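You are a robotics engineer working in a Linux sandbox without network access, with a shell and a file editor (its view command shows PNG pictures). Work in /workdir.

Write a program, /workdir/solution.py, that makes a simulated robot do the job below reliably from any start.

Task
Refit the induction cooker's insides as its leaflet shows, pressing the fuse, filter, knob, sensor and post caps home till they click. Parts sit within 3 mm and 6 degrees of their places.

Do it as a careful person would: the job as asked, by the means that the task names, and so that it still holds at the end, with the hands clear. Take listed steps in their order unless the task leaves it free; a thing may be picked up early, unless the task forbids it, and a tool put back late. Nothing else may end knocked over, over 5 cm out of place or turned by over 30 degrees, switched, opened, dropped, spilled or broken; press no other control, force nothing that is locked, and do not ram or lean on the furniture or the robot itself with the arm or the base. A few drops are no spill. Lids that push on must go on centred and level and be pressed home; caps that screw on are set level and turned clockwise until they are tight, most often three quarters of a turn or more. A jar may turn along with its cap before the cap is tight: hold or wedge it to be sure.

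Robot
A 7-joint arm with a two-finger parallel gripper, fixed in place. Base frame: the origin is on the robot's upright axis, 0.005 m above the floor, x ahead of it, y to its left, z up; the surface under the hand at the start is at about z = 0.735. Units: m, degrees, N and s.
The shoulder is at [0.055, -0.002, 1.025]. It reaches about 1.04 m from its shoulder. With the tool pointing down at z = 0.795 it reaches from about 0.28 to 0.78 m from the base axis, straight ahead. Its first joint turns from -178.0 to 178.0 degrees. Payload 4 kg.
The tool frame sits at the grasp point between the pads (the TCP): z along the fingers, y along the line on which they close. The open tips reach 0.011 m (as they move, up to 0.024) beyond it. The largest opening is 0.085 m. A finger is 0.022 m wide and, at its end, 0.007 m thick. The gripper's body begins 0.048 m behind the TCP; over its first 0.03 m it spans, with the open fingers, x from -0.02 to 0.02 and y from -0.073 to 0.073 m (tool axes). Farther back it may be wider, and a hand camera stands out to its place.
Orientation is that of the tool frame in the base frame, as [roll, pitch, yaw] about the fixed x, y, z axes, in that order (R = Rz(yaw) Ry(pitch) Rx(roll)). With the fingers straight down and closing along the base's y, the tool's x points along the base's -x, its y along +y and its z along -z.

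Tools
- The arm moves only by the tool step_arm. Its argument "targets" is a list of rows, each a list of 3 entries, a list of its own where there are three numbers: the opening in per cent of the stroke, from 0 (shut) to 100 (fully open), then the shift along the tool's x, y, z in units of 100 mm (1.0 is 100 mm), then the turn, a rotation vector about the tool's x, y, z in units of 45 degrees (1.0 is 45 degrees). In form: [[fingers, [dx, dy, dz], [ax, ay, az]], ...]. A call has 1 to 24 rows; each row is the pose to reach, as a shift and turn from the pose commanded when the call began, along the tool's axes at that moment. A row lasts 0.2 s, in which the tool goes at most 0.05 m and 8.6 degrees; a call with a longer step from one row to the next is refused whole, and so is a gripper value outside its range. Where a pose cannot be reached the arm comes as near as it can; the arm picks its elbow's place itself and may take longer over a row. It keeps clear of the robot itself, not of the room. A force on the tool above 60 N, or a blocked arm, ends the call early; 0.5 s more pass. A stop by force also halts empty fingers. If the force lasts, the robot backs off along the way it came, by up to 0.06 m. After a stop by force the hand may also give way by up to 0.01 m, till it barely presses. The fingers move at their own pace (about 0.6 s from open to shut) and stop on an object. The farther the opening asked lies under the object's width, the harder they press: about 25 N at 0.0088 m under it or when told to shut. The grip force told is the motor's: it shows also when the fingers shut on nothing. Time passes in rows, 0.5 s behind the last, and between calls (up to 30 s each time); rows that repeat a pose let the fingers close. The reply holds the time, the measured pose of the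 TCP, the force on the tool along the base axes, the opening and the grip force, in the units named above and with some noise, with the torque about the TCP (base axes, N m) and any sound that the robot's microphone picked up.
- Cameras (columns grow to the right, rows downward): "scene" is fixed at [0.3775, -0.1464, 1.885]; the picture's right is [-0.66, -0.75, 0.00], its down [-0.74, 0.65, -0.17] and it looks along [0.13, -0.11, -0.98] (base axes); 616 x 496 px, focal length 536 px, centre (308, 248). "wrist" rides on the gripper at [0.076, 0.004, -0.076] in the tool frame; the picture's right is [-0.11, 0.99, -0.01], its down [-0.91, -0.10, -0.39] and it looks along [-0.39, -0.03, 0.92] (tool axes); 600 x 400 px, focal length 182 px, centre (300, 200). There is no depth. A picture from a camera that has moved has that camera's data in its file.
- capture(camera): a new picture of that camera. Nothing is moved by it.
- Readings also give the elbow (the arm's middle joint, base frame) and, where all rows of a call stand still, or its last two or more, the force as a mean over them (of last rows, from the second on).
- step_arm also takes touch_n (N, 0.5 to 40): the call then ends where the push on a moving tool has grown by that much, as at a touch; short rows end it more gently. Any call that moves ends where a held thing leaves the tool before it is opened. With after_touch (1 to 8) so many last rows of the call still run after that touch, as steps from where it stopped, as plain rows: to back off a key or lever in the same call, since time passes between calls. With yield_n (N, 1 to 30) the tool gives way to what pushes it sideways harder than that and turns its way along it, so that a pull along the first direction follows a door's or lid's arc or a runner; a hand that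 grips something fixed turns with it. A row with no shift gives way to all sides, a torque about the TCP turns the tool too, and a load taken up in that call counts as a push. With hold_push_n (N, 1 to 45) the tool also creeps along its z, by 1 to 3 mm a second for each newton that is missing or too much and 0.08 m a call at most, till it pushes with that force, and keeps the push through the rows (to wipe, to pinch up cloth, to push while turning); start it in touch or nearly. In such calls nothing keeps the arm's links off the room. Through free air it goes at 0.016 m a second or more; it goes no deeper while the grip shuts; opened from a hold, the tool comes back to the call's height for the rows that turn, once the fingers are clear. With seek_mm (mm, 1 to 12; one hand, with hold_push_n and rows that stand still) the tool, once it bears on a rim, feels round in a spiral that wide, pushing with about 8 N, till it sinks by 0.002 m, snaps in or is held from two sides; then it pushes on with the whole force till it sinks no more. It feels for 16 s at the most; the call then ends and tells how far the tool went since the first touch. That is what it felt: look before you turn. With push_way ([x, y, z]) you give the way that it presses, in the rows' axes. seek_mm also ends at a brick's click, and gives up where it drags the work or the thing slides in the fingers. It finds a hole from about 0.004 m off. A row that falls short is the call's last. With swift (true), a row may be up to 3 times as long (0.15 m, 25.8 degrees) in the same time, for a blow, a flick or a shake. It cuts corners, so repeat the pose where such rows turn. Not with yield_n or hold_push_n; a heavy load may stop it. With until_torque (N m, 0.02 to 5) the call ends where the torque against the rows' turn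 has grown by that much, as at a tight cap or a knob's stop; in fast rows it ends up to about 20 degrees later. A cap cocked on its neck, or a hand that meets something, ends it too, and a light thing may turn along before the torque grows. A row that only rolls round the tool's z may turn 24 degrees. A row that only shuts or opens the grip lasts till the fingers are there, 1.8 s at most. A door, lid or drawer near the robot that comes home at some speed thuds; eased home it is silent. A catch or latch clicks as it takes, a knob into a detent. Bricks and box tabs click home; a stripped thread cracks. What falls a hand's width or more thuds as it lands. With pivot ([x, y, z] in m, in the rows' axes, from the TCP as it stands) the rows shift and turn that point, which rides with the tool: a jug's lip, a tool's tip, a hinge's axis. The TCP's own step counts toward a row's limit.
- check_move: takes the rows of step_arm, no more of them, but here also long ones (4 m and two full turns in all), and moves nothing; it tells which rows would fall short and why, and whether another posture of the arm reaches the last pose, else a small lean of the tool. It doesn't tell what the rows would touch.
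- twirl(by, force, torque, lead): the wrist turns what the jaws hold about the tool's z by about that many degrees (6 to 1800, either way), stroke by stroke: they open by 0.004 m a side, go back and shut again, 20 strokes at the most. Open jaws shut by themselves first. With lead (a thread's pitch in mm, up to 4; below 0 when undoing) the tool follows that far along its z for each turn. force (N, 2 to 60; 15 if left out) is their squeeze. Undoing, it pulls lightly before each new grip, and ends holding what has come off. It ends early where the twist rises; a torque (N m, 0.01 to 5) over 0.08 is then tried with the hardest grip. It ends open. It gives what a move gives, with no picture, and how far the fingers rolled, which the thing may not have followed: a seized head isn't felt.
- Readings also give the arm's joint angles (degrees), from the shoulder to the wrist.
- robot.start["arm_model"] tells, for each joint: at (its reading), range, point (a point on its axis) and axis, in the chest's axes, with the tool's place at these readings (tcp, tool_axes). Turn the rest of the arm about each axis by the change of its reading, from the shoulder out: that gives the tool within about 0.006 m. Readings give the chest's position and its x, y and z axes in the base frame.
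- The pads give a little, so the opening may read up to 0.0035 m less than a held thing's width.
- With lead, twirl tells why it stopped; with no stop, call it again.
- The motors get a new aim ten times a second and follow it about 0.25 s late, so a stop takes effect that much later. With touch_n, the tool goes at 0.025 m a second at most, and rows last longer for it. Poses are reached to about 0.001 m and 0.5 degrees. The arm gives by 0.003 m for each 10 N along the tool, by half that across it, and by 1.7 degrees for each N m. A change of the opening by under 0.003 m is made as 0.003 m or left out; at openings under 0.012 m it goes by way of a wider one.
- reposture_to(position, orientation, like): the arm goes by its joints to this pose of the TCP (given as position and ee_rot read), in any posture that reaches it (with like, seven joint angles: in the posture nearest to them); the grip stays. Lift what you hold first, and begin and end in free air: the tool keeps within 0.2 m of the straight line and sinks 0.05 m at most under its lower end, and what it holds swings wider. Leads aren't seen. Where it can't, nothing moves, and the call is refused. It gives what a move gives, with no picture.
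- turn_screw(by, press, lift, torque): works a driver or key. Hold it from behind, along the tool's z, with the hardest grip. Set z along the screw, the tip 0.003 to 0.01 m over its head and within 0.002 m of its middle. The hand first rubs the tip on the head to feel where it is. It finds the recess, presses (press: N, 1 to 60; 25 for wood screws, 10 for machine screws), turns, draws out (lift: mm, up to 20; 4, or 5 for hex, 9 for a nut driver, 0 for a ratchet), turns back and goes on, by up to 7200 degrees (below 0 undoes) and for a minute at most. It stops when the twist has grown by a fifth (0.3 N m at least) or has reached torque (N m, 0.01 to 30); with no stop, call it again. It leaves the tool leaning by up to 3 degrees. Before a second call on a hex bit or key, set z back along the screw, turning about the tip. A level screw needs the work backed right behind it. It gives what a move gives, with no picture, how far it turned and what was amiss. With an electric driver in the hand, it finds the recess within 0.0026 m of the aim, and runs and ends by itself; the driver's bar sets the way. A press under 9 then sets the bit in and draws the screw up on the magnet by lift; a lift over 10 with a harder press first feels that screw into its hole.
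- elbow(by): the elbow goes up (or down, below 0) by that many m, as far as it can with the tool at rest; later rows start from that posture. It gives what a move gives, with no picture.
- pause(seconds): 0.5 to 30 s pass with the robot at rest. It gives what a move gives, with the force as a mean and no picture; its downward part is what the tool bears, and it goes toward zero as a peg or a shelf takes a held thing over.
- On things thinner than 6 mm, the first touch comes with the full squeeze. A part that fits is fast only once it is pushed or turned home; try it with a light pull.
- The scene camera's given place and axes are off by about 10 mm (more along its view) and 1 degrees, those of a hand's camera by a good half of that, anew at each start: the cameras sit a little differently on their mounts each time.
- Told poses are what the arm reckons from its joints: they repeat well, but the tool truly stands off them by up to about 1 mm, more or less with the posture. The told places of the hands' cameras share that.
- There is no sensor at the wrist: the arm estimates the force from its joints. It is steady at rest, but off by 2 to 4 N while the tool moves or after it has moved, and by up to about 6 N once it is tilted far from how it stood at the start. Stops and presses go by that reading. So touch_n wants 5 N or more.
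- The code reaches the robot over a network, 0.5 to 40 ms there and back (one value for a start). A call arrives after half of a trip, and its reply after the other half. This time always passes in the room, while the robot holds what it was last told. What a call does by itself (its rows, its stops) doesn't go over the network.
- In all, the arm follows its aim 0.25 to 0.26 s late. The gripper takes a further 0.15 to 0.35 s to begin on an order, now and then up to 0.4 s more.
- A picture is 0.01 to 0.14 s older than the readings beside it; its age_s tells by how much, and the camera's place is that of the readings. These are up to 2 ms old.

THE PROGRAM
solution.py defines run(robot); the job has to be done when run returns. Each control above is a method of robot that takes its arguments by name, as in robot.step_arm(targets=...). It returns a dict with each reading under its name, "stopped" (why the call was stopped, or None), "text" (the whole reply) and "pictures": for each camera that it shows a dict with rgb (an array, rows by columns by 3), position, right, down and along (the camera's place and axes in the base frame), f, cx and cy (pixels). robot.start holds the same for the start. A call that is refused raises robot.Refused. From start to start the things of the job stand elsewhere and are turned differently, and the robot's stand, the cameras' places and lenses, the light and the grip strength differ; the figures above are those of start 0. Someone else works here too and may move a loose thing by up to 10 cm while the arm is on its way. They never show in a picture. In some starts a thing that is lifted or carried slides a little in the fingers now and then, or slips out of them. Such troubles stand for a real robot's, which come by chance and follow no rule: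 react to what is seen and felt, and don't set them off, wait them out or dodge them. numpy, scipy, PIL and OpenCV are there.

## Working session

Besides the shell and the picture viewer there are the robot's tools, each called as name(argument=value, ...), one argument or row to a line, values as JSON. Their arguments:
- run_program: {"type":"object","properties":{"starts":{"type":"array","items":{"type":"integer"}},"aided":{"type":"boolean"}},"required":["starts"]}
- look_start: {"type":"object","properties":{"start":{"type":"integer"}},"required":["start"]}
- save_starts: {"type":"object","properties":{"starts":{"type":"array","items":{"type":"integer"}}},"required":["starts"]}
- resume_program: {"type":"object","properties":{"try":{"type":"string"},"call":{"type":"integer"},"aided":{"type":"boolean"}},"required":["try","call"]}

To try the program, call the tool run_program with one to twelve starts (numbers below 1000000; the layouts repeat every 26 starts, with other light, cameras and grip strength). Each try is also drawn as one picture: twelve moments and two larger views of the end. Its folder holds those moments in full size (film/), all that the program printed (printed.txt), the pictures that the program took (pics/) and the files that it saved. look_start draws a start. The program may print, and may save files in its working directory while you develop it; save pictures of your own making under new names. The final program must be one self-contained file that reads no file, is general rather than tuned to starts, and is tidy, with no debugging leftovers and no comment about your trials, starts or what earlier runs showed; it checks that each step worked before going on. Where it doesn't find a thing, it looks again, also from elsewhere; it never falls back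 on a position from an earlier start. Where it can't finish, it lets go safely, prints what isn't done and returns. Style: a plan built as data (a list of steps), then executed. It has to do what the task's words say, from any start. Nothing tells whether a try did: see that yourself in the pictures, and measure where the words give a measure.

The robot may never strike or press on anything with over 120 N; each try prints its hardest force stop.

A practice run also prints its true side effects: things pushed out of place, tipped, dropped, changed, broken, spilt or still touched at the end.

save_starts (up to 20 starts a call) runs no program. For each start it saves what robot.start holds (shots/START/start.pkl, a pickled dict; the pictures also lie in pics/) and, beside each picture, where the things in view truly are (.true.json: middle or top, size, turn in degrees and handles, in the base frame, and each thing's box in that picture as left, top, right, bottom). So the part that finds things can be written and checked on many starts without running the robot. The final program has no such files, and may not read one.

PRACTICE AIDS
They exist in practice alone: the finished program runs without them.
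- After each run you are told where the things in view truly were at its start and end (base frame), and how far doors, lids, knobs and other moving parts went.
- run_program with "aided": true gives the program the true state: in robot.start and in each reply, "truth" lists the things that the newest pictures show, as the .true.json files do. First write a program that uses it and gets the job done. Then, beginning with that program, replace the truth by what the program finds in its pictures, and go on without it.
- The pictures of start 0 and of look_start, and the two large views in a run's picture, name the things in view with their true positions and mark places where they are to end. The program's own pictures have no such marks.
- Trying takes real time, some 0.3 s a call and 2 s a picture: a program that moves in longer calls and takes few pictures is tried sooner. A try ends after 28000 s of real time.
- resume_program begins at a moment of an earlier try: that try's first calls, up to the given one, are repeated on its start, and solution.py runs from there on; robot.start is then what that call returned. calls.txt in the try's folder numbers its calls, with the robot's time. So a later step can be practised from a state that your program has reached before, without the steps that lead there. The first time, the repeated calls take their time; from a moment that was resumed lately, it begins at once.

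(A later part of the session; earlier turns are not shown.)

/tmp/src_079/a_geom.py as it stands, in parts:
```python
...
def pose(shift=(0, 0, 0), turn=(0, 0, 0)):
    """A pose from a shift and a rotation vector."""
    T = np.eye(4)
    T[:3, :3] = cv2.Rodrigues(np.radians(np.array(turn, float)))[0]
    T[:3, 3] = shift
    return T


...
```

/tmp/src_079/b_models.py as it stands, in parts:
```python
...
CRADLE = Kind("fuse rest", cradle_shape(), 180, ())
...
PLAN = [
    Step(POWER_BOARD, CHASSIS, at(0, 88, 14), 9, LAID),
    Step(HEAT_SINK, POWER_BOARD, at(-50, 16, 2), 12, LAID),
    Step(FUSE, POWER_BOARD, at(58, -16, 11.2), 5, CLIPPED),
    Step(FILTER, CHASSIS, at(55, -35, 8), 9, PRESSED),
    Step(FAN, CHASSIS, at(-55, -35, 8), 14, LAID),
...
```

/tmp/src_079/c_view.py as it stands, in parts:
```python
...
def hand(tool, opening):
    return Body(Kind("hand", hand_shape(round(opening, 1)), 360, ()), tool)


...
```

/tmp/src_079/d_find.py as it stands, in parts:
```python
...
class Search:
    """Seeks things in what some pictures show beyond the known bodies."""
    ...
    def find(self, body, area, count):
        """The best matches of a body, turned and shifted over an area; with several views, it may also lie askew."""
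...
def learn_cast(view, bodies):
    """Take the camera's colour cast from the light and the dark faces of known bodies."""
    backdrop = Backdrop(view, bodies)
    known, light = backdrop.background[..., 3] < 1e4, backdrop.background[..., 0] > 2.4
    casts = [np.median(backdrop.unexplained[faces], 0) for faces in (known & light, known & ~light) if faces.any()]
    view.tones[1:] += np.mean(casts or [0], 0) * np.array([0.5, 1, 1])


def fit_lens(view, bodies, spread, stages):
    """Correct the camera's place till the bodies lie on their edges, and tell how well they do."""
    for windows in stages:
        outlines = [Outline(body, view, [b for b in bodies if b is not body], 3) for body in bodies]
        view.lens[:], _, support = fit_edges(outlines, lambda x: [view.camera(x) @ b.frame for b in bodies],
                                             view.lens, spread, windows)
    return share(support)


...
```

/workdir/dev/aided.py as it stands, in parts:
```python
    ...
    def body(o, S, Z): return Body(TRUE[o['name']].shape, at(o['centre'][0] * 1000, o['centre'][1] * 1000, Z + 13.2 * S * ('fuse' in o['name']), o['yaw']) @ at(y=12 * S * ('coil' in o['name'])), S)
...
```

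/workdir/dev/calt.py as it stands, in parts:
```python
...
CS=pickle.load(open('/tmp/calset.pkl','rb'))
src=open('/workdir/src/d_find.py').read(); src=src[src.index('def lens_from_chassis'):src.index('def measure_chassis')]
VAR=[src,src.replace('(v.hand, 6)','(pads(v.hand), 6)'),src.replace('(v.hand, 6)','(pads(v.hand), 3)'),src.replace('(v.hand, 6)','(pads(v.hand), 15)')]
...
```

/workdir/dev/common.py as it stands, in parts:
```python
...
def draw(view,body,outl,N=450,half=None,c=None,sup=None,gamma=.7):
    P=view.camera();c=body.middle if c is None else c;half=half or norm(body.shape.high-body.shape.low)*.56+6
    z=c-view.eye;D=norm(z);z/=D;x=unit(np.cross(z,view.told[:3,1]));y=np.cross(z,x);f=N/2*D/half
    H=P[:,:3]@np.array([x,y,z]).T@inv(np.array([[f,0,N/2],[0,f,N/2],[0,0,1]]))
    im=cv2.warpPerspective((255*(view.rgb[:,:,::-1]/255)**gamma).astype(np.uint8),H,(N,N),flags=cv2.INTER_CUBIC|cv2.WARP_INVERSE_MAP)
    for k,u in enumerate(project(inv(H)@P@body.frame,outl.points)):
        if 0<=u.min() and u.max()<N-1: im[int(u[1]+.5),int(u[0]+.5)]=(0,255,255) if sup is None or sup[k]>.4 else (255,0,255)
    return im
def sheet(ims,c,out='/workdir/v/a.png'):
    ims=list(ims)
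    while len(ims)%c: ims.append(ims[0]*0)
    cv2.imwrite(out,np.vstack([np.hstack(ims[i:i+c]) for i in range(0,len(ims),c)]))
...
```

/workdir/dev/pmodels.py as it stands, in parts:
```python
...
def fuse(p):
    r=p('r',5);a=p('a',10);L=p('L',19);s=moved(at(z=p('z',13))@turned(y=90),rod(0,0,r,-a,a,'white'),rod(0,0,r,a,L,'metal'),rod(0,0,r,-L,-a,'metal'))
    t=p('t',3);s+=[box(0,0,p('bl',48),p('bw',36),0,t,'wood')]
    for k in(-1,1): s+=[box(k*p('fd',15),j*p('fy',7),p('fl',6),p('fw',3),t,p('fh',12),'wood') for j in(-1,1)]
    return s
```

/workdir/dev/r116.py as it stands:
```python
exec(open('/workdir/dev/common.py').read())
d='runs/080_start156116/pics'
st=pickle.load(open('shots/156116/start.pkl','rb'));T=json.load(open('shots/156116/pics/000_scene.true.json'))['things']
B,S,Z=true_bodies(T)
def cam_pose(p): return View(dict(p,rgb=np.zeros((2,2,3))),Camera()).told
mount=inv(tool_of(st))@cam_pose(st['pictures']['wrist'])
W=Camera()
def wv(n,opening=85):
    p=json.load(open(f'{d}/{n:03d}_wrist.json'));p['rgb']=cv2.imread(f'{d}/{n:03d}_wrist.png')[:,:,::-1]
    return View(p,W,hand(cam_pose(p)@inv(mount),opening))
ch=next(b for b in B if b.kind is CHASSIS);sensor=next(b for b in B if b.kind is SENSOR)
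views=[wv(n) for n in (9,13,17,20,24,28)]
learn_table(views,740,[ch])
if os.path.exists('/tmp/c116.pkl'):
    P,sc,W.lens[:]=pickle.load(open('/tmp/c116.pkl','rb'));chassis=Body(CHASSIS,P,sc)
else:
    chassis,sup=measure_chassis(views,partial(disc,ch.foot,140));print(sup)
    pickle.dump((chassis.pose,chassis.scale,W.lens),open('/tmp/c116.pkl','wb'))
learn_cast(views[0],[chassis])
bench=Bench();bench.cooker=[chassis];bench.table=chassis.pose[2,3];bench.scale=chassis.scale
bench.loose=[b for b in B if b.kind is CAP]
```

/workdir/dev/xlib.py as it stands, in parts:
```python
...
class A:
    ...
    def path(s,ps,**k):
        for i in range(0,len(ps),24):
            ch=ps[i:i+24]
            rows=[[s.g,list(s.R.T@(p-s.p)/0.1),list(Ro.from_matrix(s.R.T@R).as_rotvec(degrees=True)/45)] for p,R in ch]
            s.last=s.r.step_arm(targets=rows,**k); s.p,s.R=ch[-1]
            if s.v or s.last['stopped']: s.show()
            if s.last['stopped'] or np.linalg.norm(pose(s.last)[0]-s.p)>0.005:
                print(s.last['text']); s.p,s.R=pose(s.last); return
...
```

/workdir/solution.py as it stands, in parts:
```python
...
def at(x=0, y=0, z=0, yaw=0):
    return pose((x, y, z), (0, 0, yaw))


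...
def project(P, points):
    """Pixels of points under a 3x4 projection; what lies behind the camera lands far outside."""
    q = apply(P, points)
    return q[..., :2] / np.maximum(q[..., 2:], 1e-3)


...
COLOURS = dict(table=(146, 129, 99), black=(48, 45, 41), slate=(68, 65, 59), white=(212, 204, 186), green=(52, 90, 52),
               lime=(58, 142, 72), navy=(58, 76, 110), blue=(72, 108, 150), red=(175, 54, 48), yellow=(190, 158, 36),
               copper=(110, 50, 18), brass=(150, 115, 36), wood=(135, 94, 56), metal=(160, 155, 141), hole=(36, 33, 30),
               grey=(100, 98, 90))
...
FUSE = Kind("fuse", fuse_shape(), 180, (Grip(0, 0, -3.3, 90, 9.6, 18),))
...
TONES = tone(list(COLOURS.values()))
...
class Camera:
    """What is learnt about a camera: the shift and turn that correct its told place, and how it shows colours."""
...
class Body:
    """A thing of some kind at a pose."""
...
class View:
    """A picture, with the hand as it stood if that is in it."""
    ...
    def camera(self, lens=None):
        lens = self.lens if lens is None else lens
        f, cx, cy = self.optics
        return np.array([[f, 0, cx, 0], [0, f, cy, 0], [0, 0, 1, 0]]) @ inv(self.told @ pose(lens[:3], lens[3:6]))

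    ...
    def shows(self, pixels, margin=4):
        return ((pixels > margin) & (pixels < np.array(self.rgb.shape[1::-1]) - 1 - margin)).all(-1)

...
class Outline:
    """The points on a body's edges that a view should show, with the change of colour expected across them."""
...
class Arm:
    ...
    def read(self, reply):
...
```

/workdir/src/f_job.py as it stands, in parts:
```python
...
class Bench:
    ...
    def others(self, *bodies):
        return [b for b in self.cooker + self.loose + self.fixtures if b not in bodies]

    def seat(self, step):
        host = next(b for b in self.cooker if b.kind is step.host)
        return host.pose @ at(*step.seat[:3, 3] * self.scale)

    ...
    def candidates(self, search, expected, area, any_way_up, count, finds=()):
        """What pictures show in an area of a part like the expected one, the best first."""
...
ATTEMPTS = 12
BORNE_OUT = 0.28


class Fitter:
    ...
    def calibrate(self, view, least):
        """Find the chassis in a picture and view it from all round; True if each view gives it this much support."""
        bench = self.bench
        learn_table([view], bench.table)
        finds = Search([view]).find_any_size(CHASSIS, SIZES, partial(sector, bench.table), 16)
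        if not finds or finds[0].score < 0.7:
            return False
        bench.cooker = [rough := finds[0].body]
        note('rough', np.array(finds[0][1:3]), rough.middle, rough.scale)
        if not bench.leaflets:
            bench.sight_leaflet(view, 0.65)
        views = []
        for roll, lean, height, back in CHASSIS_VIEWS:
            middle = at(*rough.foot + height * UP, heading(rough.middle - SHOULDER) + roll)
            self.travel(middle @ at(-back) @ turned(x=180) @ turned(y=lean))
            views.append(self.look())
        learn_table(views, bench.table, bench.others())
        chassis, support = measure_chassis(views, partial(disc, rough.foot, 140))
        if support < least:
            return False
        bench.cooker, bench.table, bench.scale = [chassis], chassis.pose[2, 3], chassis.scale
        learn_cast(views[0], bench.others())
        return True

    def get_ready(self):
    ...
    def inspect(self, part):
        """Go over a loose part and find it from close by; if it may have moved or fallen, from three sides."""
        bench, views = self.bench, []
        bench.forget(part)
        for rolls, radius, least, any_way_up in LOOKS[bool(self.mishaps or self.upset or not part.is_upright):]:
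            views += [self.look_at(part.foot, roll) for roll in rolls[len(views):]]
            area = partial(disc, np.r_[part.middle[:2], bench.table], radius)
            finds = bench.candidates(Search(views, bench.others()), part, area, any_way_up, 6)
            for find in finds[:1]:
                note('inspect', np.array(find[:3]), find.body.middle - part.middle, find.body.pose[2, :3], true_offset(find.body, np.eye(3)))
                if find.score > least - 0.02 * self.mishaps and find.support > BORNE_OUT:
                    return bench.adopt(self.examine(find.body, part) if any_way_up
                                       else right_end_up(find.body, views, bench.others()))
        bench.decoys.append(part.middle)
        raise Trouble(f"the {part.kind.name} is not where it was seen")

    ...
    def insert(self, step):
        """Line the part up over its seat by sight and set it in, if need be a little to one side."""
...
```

```bash
cd /workdir && export OMP_NUM_THREADS=1 && python3 - <<'E'
import sys; sys.path.insert(0,'dev'); from ed import Ed
with Ed('src/d_find.py') as e:
    e.rep('''def fit_lens(view, bodies, spread, stages):''','''def discount_glare(camera):
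    """Close views of the dark chassis overexpose the table: keep it darker than white by the usual amount."""
    white = list(COLOURS).index("white")
    camera.tones[0, 0] = min(camera.tones[0, 0], camera.tones[white, 0] + TONES[0, 0] - TONES[white, 0])


def fit_lens(view, bodies, spread, stages):''')
with Ed('src/f_job.py') as e:
    e.rep('''        learn_cast(views[0], bench.others())
''','''        learn_cast(views[0], bench.others())
        discount_glare(self.wrist)
''')
E
sh dev/final.sh; diff /tmp/solution_080.py solution.py
cat > /tmp/s.py <<'E'
exec(open('/workdir/dev/common.py').read())
d='runs/080_start156254/pics';sc=1.036
C=at(401,-499,777-30*sc,-123.6);fuse=Body(FUSE,C@at(*np.array([58,72,25.2])*sc),sc)
F=sorted(glob.glob(d+'/*_wrist.png'),key=lambda f:int(os.path.basename(f).split('_')[0]));ims=[]
for f in F[-26:]:
    p=json.load(open(f[:-3]+'json'));p['rgb']=cv2.imread(f)[:,:,::-1];v=View(p,Camera())
    if v.shows(project(v.camera(),fuse.middle),20) and norm(v.eye-fuse.middle)<260:
        im=draw(v,fuse,Outline(fuse,v),N=260,half=45);cv2.putText(im,os.path.basename(f)[:3],(3,14),0,.5,(0,255,255),1);ims.append(im)
sheet(ims[-10:],5,'/workdir/v/f4.png')
E
python3 /tmp/s.py
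```

```text
unused ['run']
no such attr set() unused attr {'run', '__init__'}
929a930,935
> def discount_glare(camera):
>     """Close views of the dark chassis overexpose the table: keep it darker than white by the usual amount."""
>     white = list(COLOURS).index("white")
>     camera.tones[0, 0] = min(camera.tones[0, 0], camera.tones[white, 0] + TONES[0, 0] - TONES[white, 0])
> 
> 
1582a1589
>         discount_glare(self.wrist)
```

View /workdir/v/f4.png

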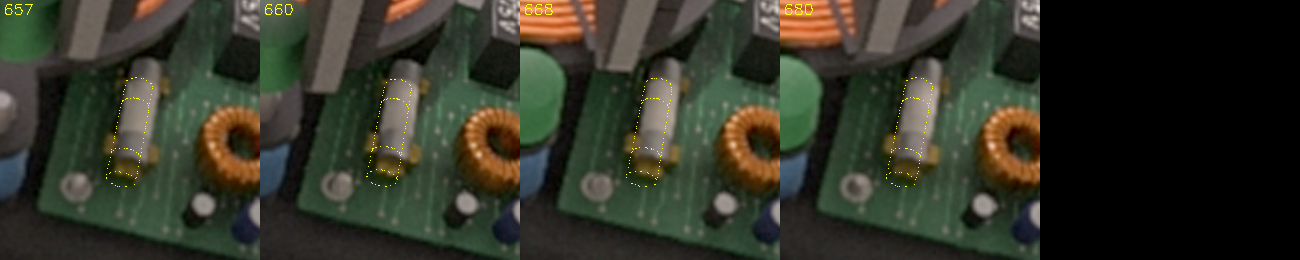

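run_program(
  starts=[156116],
  aided=false,
)

```text
start 156116: the program ran to its end; ended at 1456 s after 845 calls; force stops 0; side effects: none; picture: runs/082_start156116/film.png
truly, at the start (base frame, m): cooker chassis middle [0.441, -0.421, 0.763], turned -124.0 degrees; power board middle [0.762, -0.303, 0.746], turned -146.0 degrees; heat sink middle [0.659, -0.25, 0.744], turned 46.0 degrees; cooling fan middle [0.711, -0.098, 0.741], turned 127.0 degrees; display board middle [0.453, -0.128, 0.741], turned -141.0 degrees; induction coil middle [0.26, -0.778, 0.741], turned -166.0 degrees; blue sleeve middle [0.514, -0.626, 0.746], turned -26.0 degrees; blue sleeve middle [0.228, -0.542, 0.746], turned -71.0 degrees; blue sleeve middle [0.209, -0.574, 0.746], turned -106.0 degrees; ceramic fuse middle [0.562, -0.227, 0.745], turned -143.0 degrees; mains filter middle [0.126, -0.685, 0.744], turned 138.0 degrees; red dial knob middle [0.491, -0.259, 0.739], turned 31.0 degrees; heat sensor middle [0.067, -0.651, 0.741], turned -99.0 degrees; green post cap middle [0.128, -0.606, 0.739], turned -130.0 degrees; green post cap middle [0.245, -0.36, 0.739], turned -127.0 degrees; green post cap middle [0.549, -0.126, 0.739], turned 47.0 degrees
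truly, at the end (base frame, m): cooker chassis middle [0.441, -0.421, 0.763], turned -124.0 degrees; power board middle [0.518, -0.474, 0.761], turned -124.0 degrees; heat sink middle [0.563, -0.44, 0.762], turned -124.0 degrees; cooling fan middle [0.443, -0.352, 0.749], turned 56.0 degrees; display board middle [0.337, -0.35, 0.756], turned -124.0 degrees; induction coil middle [0.438, -0.419, 0.79], turned -124.0 degrees; blue sleeve middle [0.417, -0.519, 0.765], turned -27.0 degrees; blue sleeve middle [0.369, -0.372, 0.765], turned -84.0 degrees; ceramic fuse middle [0.469, -0.516, 0.758], turned 56.0 degrees; mains filter middle [0.377, -0.448, 0.753], turned 56.0 degrees; red dial knob middle [0.31, -0.39, 0.764], turned -123.0 degrees; heat sensor middle [0.449, -0.427, 0.801], turned -132.0 degrees; green post cap middle [0.524, -0.363, 0.794], turned -14.0 degrees; green post cap middle [0.369, -0.372, 0.794], turned -114.0 degrees; green post cap middle [0.417, -0.519, 0.794], turned -27.0 degrees
Mishap: the arm was stopped on its way (stopped in row 7: the held thing left the tool; the commanded pose is now the measured one).
Mishap: the heat sensor is not where it was seen.
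Mishap: the heat sensor is not where it was seen.
Mishap: the heat sensor is not where it was seen.
All parts are fitted.
```

```bash
cd /workdir && export OMP_NUM_THREADS=1 && ls runs | tail -3; cat > /tmp/s.py <<'E'
exec(open('/workdir/dev/common.py').read())
d='runs/082_start156116/pics'
F=sorted(glob.glob(d+'/*.png'),key=lambda f:int(os.path.basename(f).split('_')[0]))
sel=[f for f in F if 478<=int(os.path.basename(f).split('_')[0])<=720]
print([os.path.basename(f)[:5] for f in sel])
ims=[]
for f in sel[:42]:
    im=cv2.resize(cv2.imread(f),(270,180),interpolation=cv2.INTER_AREA); cv2.putText(im,os.path.basename(f)[:-4],(3,14),0,.5,(255,0,0),1); ims.append(im)
sheet(ims,6,'/workdir/v/f5.png')
E
python3 /tmp/s.py
```

```text
080_start156283
080_start156311
082_start156116
['479_w', '487_w', '490_w', '493_w', '496_w', '500_w', '505_w', '508_w', '511_s', '514_w', '517_w', '521_w', '525_w', '528_w', '532_s', '534_s', '537_w', '541_w', '545_w', '549_w', '554_w', '558_w', '562_w', '566_w', '571_w', '575_w', '578_w', '581_w', '585_w', '591_w', '594_w', '597_s', '599_s', '602_w', '606_w', '610_w', '614_w', '619_w', '623_w', '627_w', '631_w', '635_w', '640_w', '644_w', '647_w', '651_w', '655_w', '658_w', '662_w', '665_w', '667_s', '671_w', '674_w', '677_w', '680_w', '693_w', '696_w', '701_w', '705_w', '708_w', '711_w', '714_w', '718_w']
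```

View /workdir/v/f5.png

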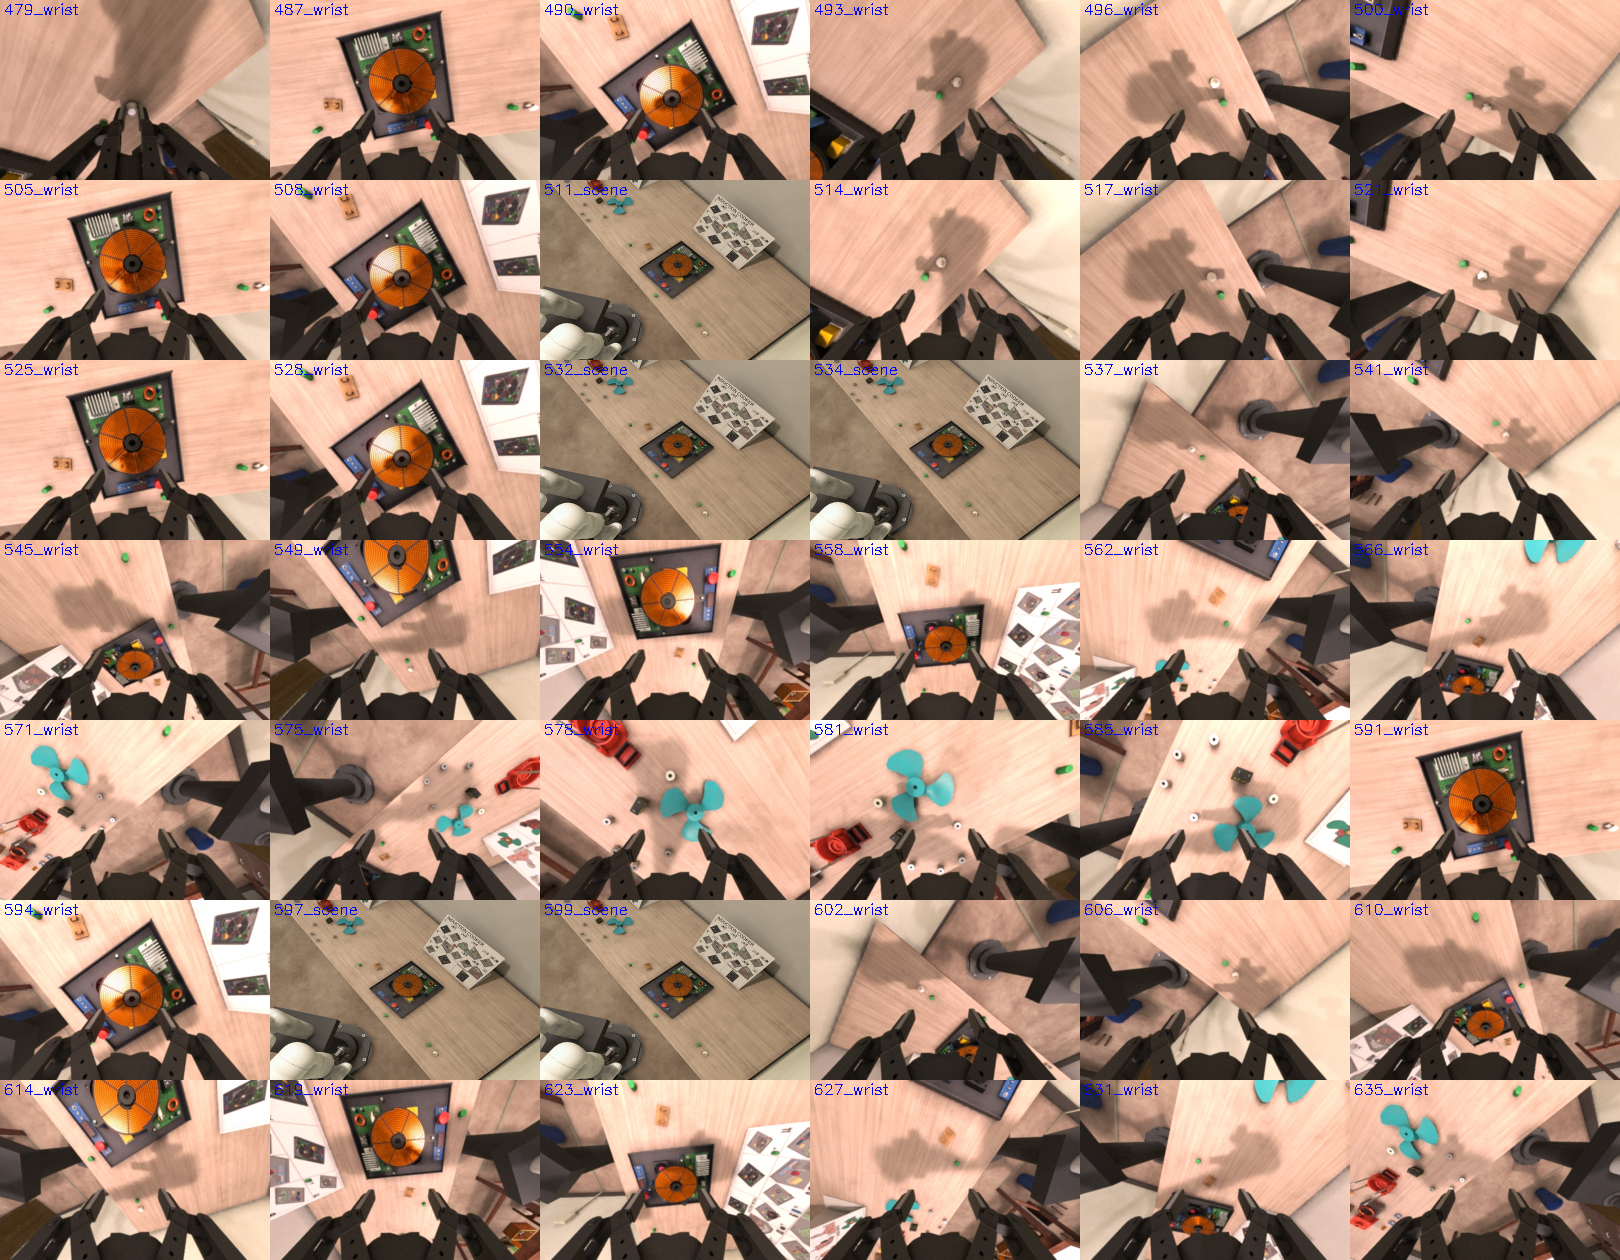

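```bash
cd /workdir && export OMP_NUM_THREADS=1 && cat > /tmp/s.py <<'E'
exec(open('/workdir/dev/r116.py').read())
discount_glare(W)
for step in PLAN[:11]: bench.cooker.append(Body(step.kind,bench.seat(step),bench.scale))
bench.fixtures=[b for b in B if b.kind is CRADLE]
d='runs/082_start156116/pics';ims=[]
for tr in ((493,496,500),(514,517,521),(578,581,585),(644,647,651)):
    V=[wv(n) for n in tr];spot=np.r_[np.mean([v.hand.pose[:2,3] for v in V[1:]],0),bench.table]
    fs=bench.candidates(Search(V,bench.others()),sensor,partial(disc,spot,150),True,6)
    for f in fs[:2]: print(tr[0],np.array(f[:3]),f.body.middle,f.body.pose[2,:3])
    ims+=[draw(v,fs[0].body,Outline(fs[0].body,v),N=240,half=28,gamma=1) for v in V]
sheet(ims,6,'/workdir/v/f6.png')
E
python3 /tmp/s.py; echo; python3 - <<'E'
import glob,re
rows=[]
for f in sorted(glob.glob('/workdir/runs/0[3-7]*/log.txt')):
    L=open(f).read().splitlines()
    for i,l in enumerate(L[:-1]):
        m=re.search(r'inspect \[ *(\S+) +(\S+) +([^\]\s]+) *\]',l)
        if m and 'not where' in L[i+1]: rows.append((float(m[3]),float(m[1]),f.split('/')[3],L[i+1].split('TROUBLE')[1][:18],l[l.find('(array'):][:45] if 'array' in l else ''))
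for r in sorted(rows)[::-1][:16]: print(r)
print(len(rows))
E
```

```text
493 [0.94 0.67 0.49] [  90.72 -644.75  740.27] [-0.83 -0.01  0.55]
493 [0.93 0.67 0.47] [  90.72 -644.72  740.16] [-0.83 -0.13  0.55]
514 [0.93 0.65 0.5 ] [  90.75 -645.09  740.16] [-0.81  0.13  0.58]
514 [0.93 0.65 0.5 ] [  90.76 -645.07  740.19] [-0.81  0.12  0.57]
578 [0.58 0.53 0.15] [734.79  98.07 739.55] [0. 0. 1.]
578 [0.53 0.52 0.22] [728.35  97.04 741.83] [-0.46  0.47  0.75]
644 [0.98 0.66 0.42] [  88.25 -645.14  739.55] [-0. -0.  1.]
644 [0.97 0.66 0.53] [  91.11 -645.01  740.29] [-0.82 -0.13  0.56]

(0.34, 0.93, '076_start40048', ' the heat sink is ', '')
(0.31, 0.88, '075_start78108', ' the fuse is not w', '(array([  0.89,  -0.47, -12.99]), 0)')
(0.29, 0.92, '053_start61', ' the fuse is not w', '(array([ -80.4 , -180.  ,  -28.62]), 0)')
(0.25, 0.71, '075_start78108', ' the fuse is not w', '(array([  7.13, 270.68, -20.56]), 0)')
(0.24, 0.97, '075_start78108', ' the power board i', '(array([ 0.67,  1.26, -2.25]), 0)')
(0.24, 0.72, '075_start78108', ' the fuse is not w', '(array([ 34.01, 385.96, -20.57]), 0)')
(0.23, 0.91, '075_start78108', ' the fuse is not w', '(array([129.52, -37.24, -10.58]), 0)')
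(0.22, 0.85, '076_start104034', ' the coil is not w', '')
(0.22, 0.77, '076_start40048', ' the heat sink is ', '')
(0.22, 0.76, '036_start51', ' the post cap is n', '(array([-184.37, -402.31,   47.81]), 0)')
(0.2, 0.9, '076_start104034', ' the coil is not w', '')
(0.19, 0.89, '076_start104034', ' the coil is not w', '')
(0.18, 0.75, '036_start51', ' the post cap is n', '(array([-183.16, -401.39,   47.81]), 0)')
(0.17, 0.75, '076_start40048', ' the heat sink is ', '')
(0.15, 0.84, '076_start104034', ' the coil is not w', '')
(0.14, 0.84, '075_start78108', ' the fuse is not w', '(array([128.89, -37.8 ,  -1.7 ]), 0)')
35
```

View /workdir/v/f6.png

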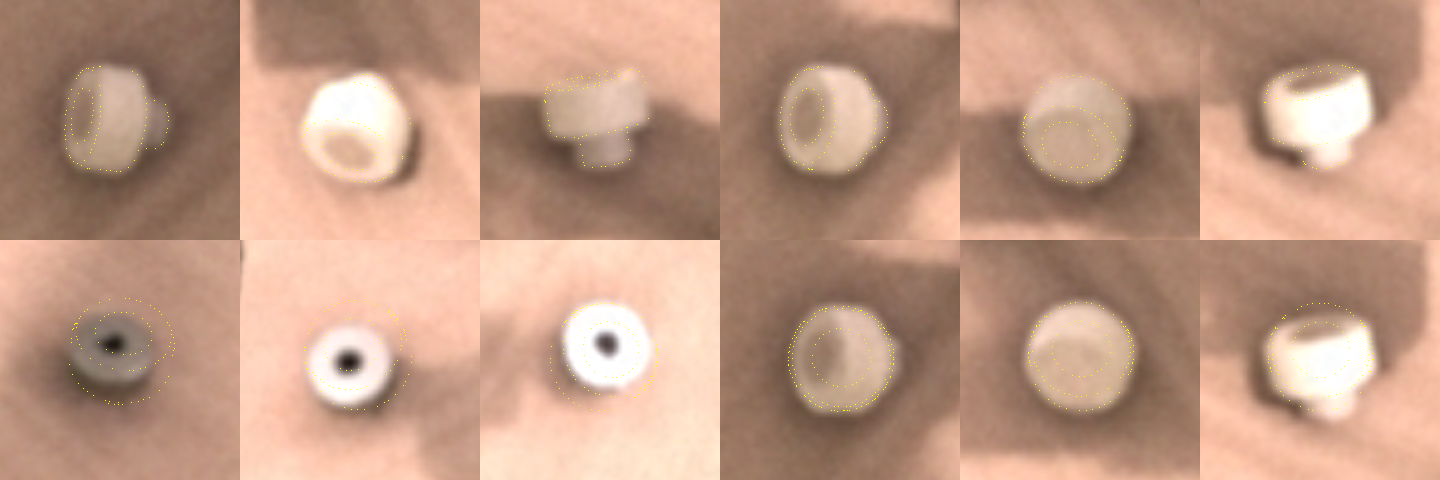

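```bash
cd /workdir && export OMP_NUM_THREADS=1 && python3 - <<'E'
import sys; sys.path.insert(0,'dev'); from ed import Ed
with Ed('src/f_job.py') as e:
    e.rep('''                if find.score > least - 0.02 * self.mishaps and find.support > BORNE_OUT:''',
'''                leeway = 0.02 * self.mishaps + 0.15 * (self.mishaps > 0 and find.support > CLEAR_CUT)
                if find.score > least - leeway and find.support > BORNE_OUT:''')
    e.rep('''BORNE_OUT = 0.28
''','''# Shares of a part's edges found in the pictures: the least that will do, and one that makes up for doubtful colours.
BORNE_OUT, CLEAR_CUT = 0.28, 0.43
''')
E
sh dev/final.sh; diff /tmp/solution_080.py solution.py; python3 -c "import solution; print(len(solution.PLAN))"; rm -rf /tmp/src_083; cp -r src /tmp/src_083
```

```text
unused ['run']
no such attr set() unused attr {'run', '__init__'}
929a930,935
> def discount_glare(camera):
>     """Close views of the dark chassis overexpose the table: keep it darker than white by the usual amount."""
>     white = list(COLOURS).index("white")
>     camera.tones[0, 0] = min(camera.tones[0, 0], camera.tones[white, 0] + TONES[0, 0] - TONES[white, 0])
> 
> 
1467c1473,1474
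< BORNE_OUT = 0.28
---
> # Shares of a part's edges found in the pictures: the least that will do, and one that makes up for doubtful colours.
> BORNE_OUT, CLEAR_CUT = 0.28, 0.43
1582a1590
>         discount_glare(self.wrist)
1636c1644,1645
<                 if find.score > least - 0.02 * self.mishaps and find.support > BORNE_OUT:
---
>                 leeway = 0.02 * self.mishaps + 0.15 * (self.mishaps > 0 and find.support > CLEAR_CUT)
>                 if find.score > least - leeway and find.support > BORNE_OUT:
15
```

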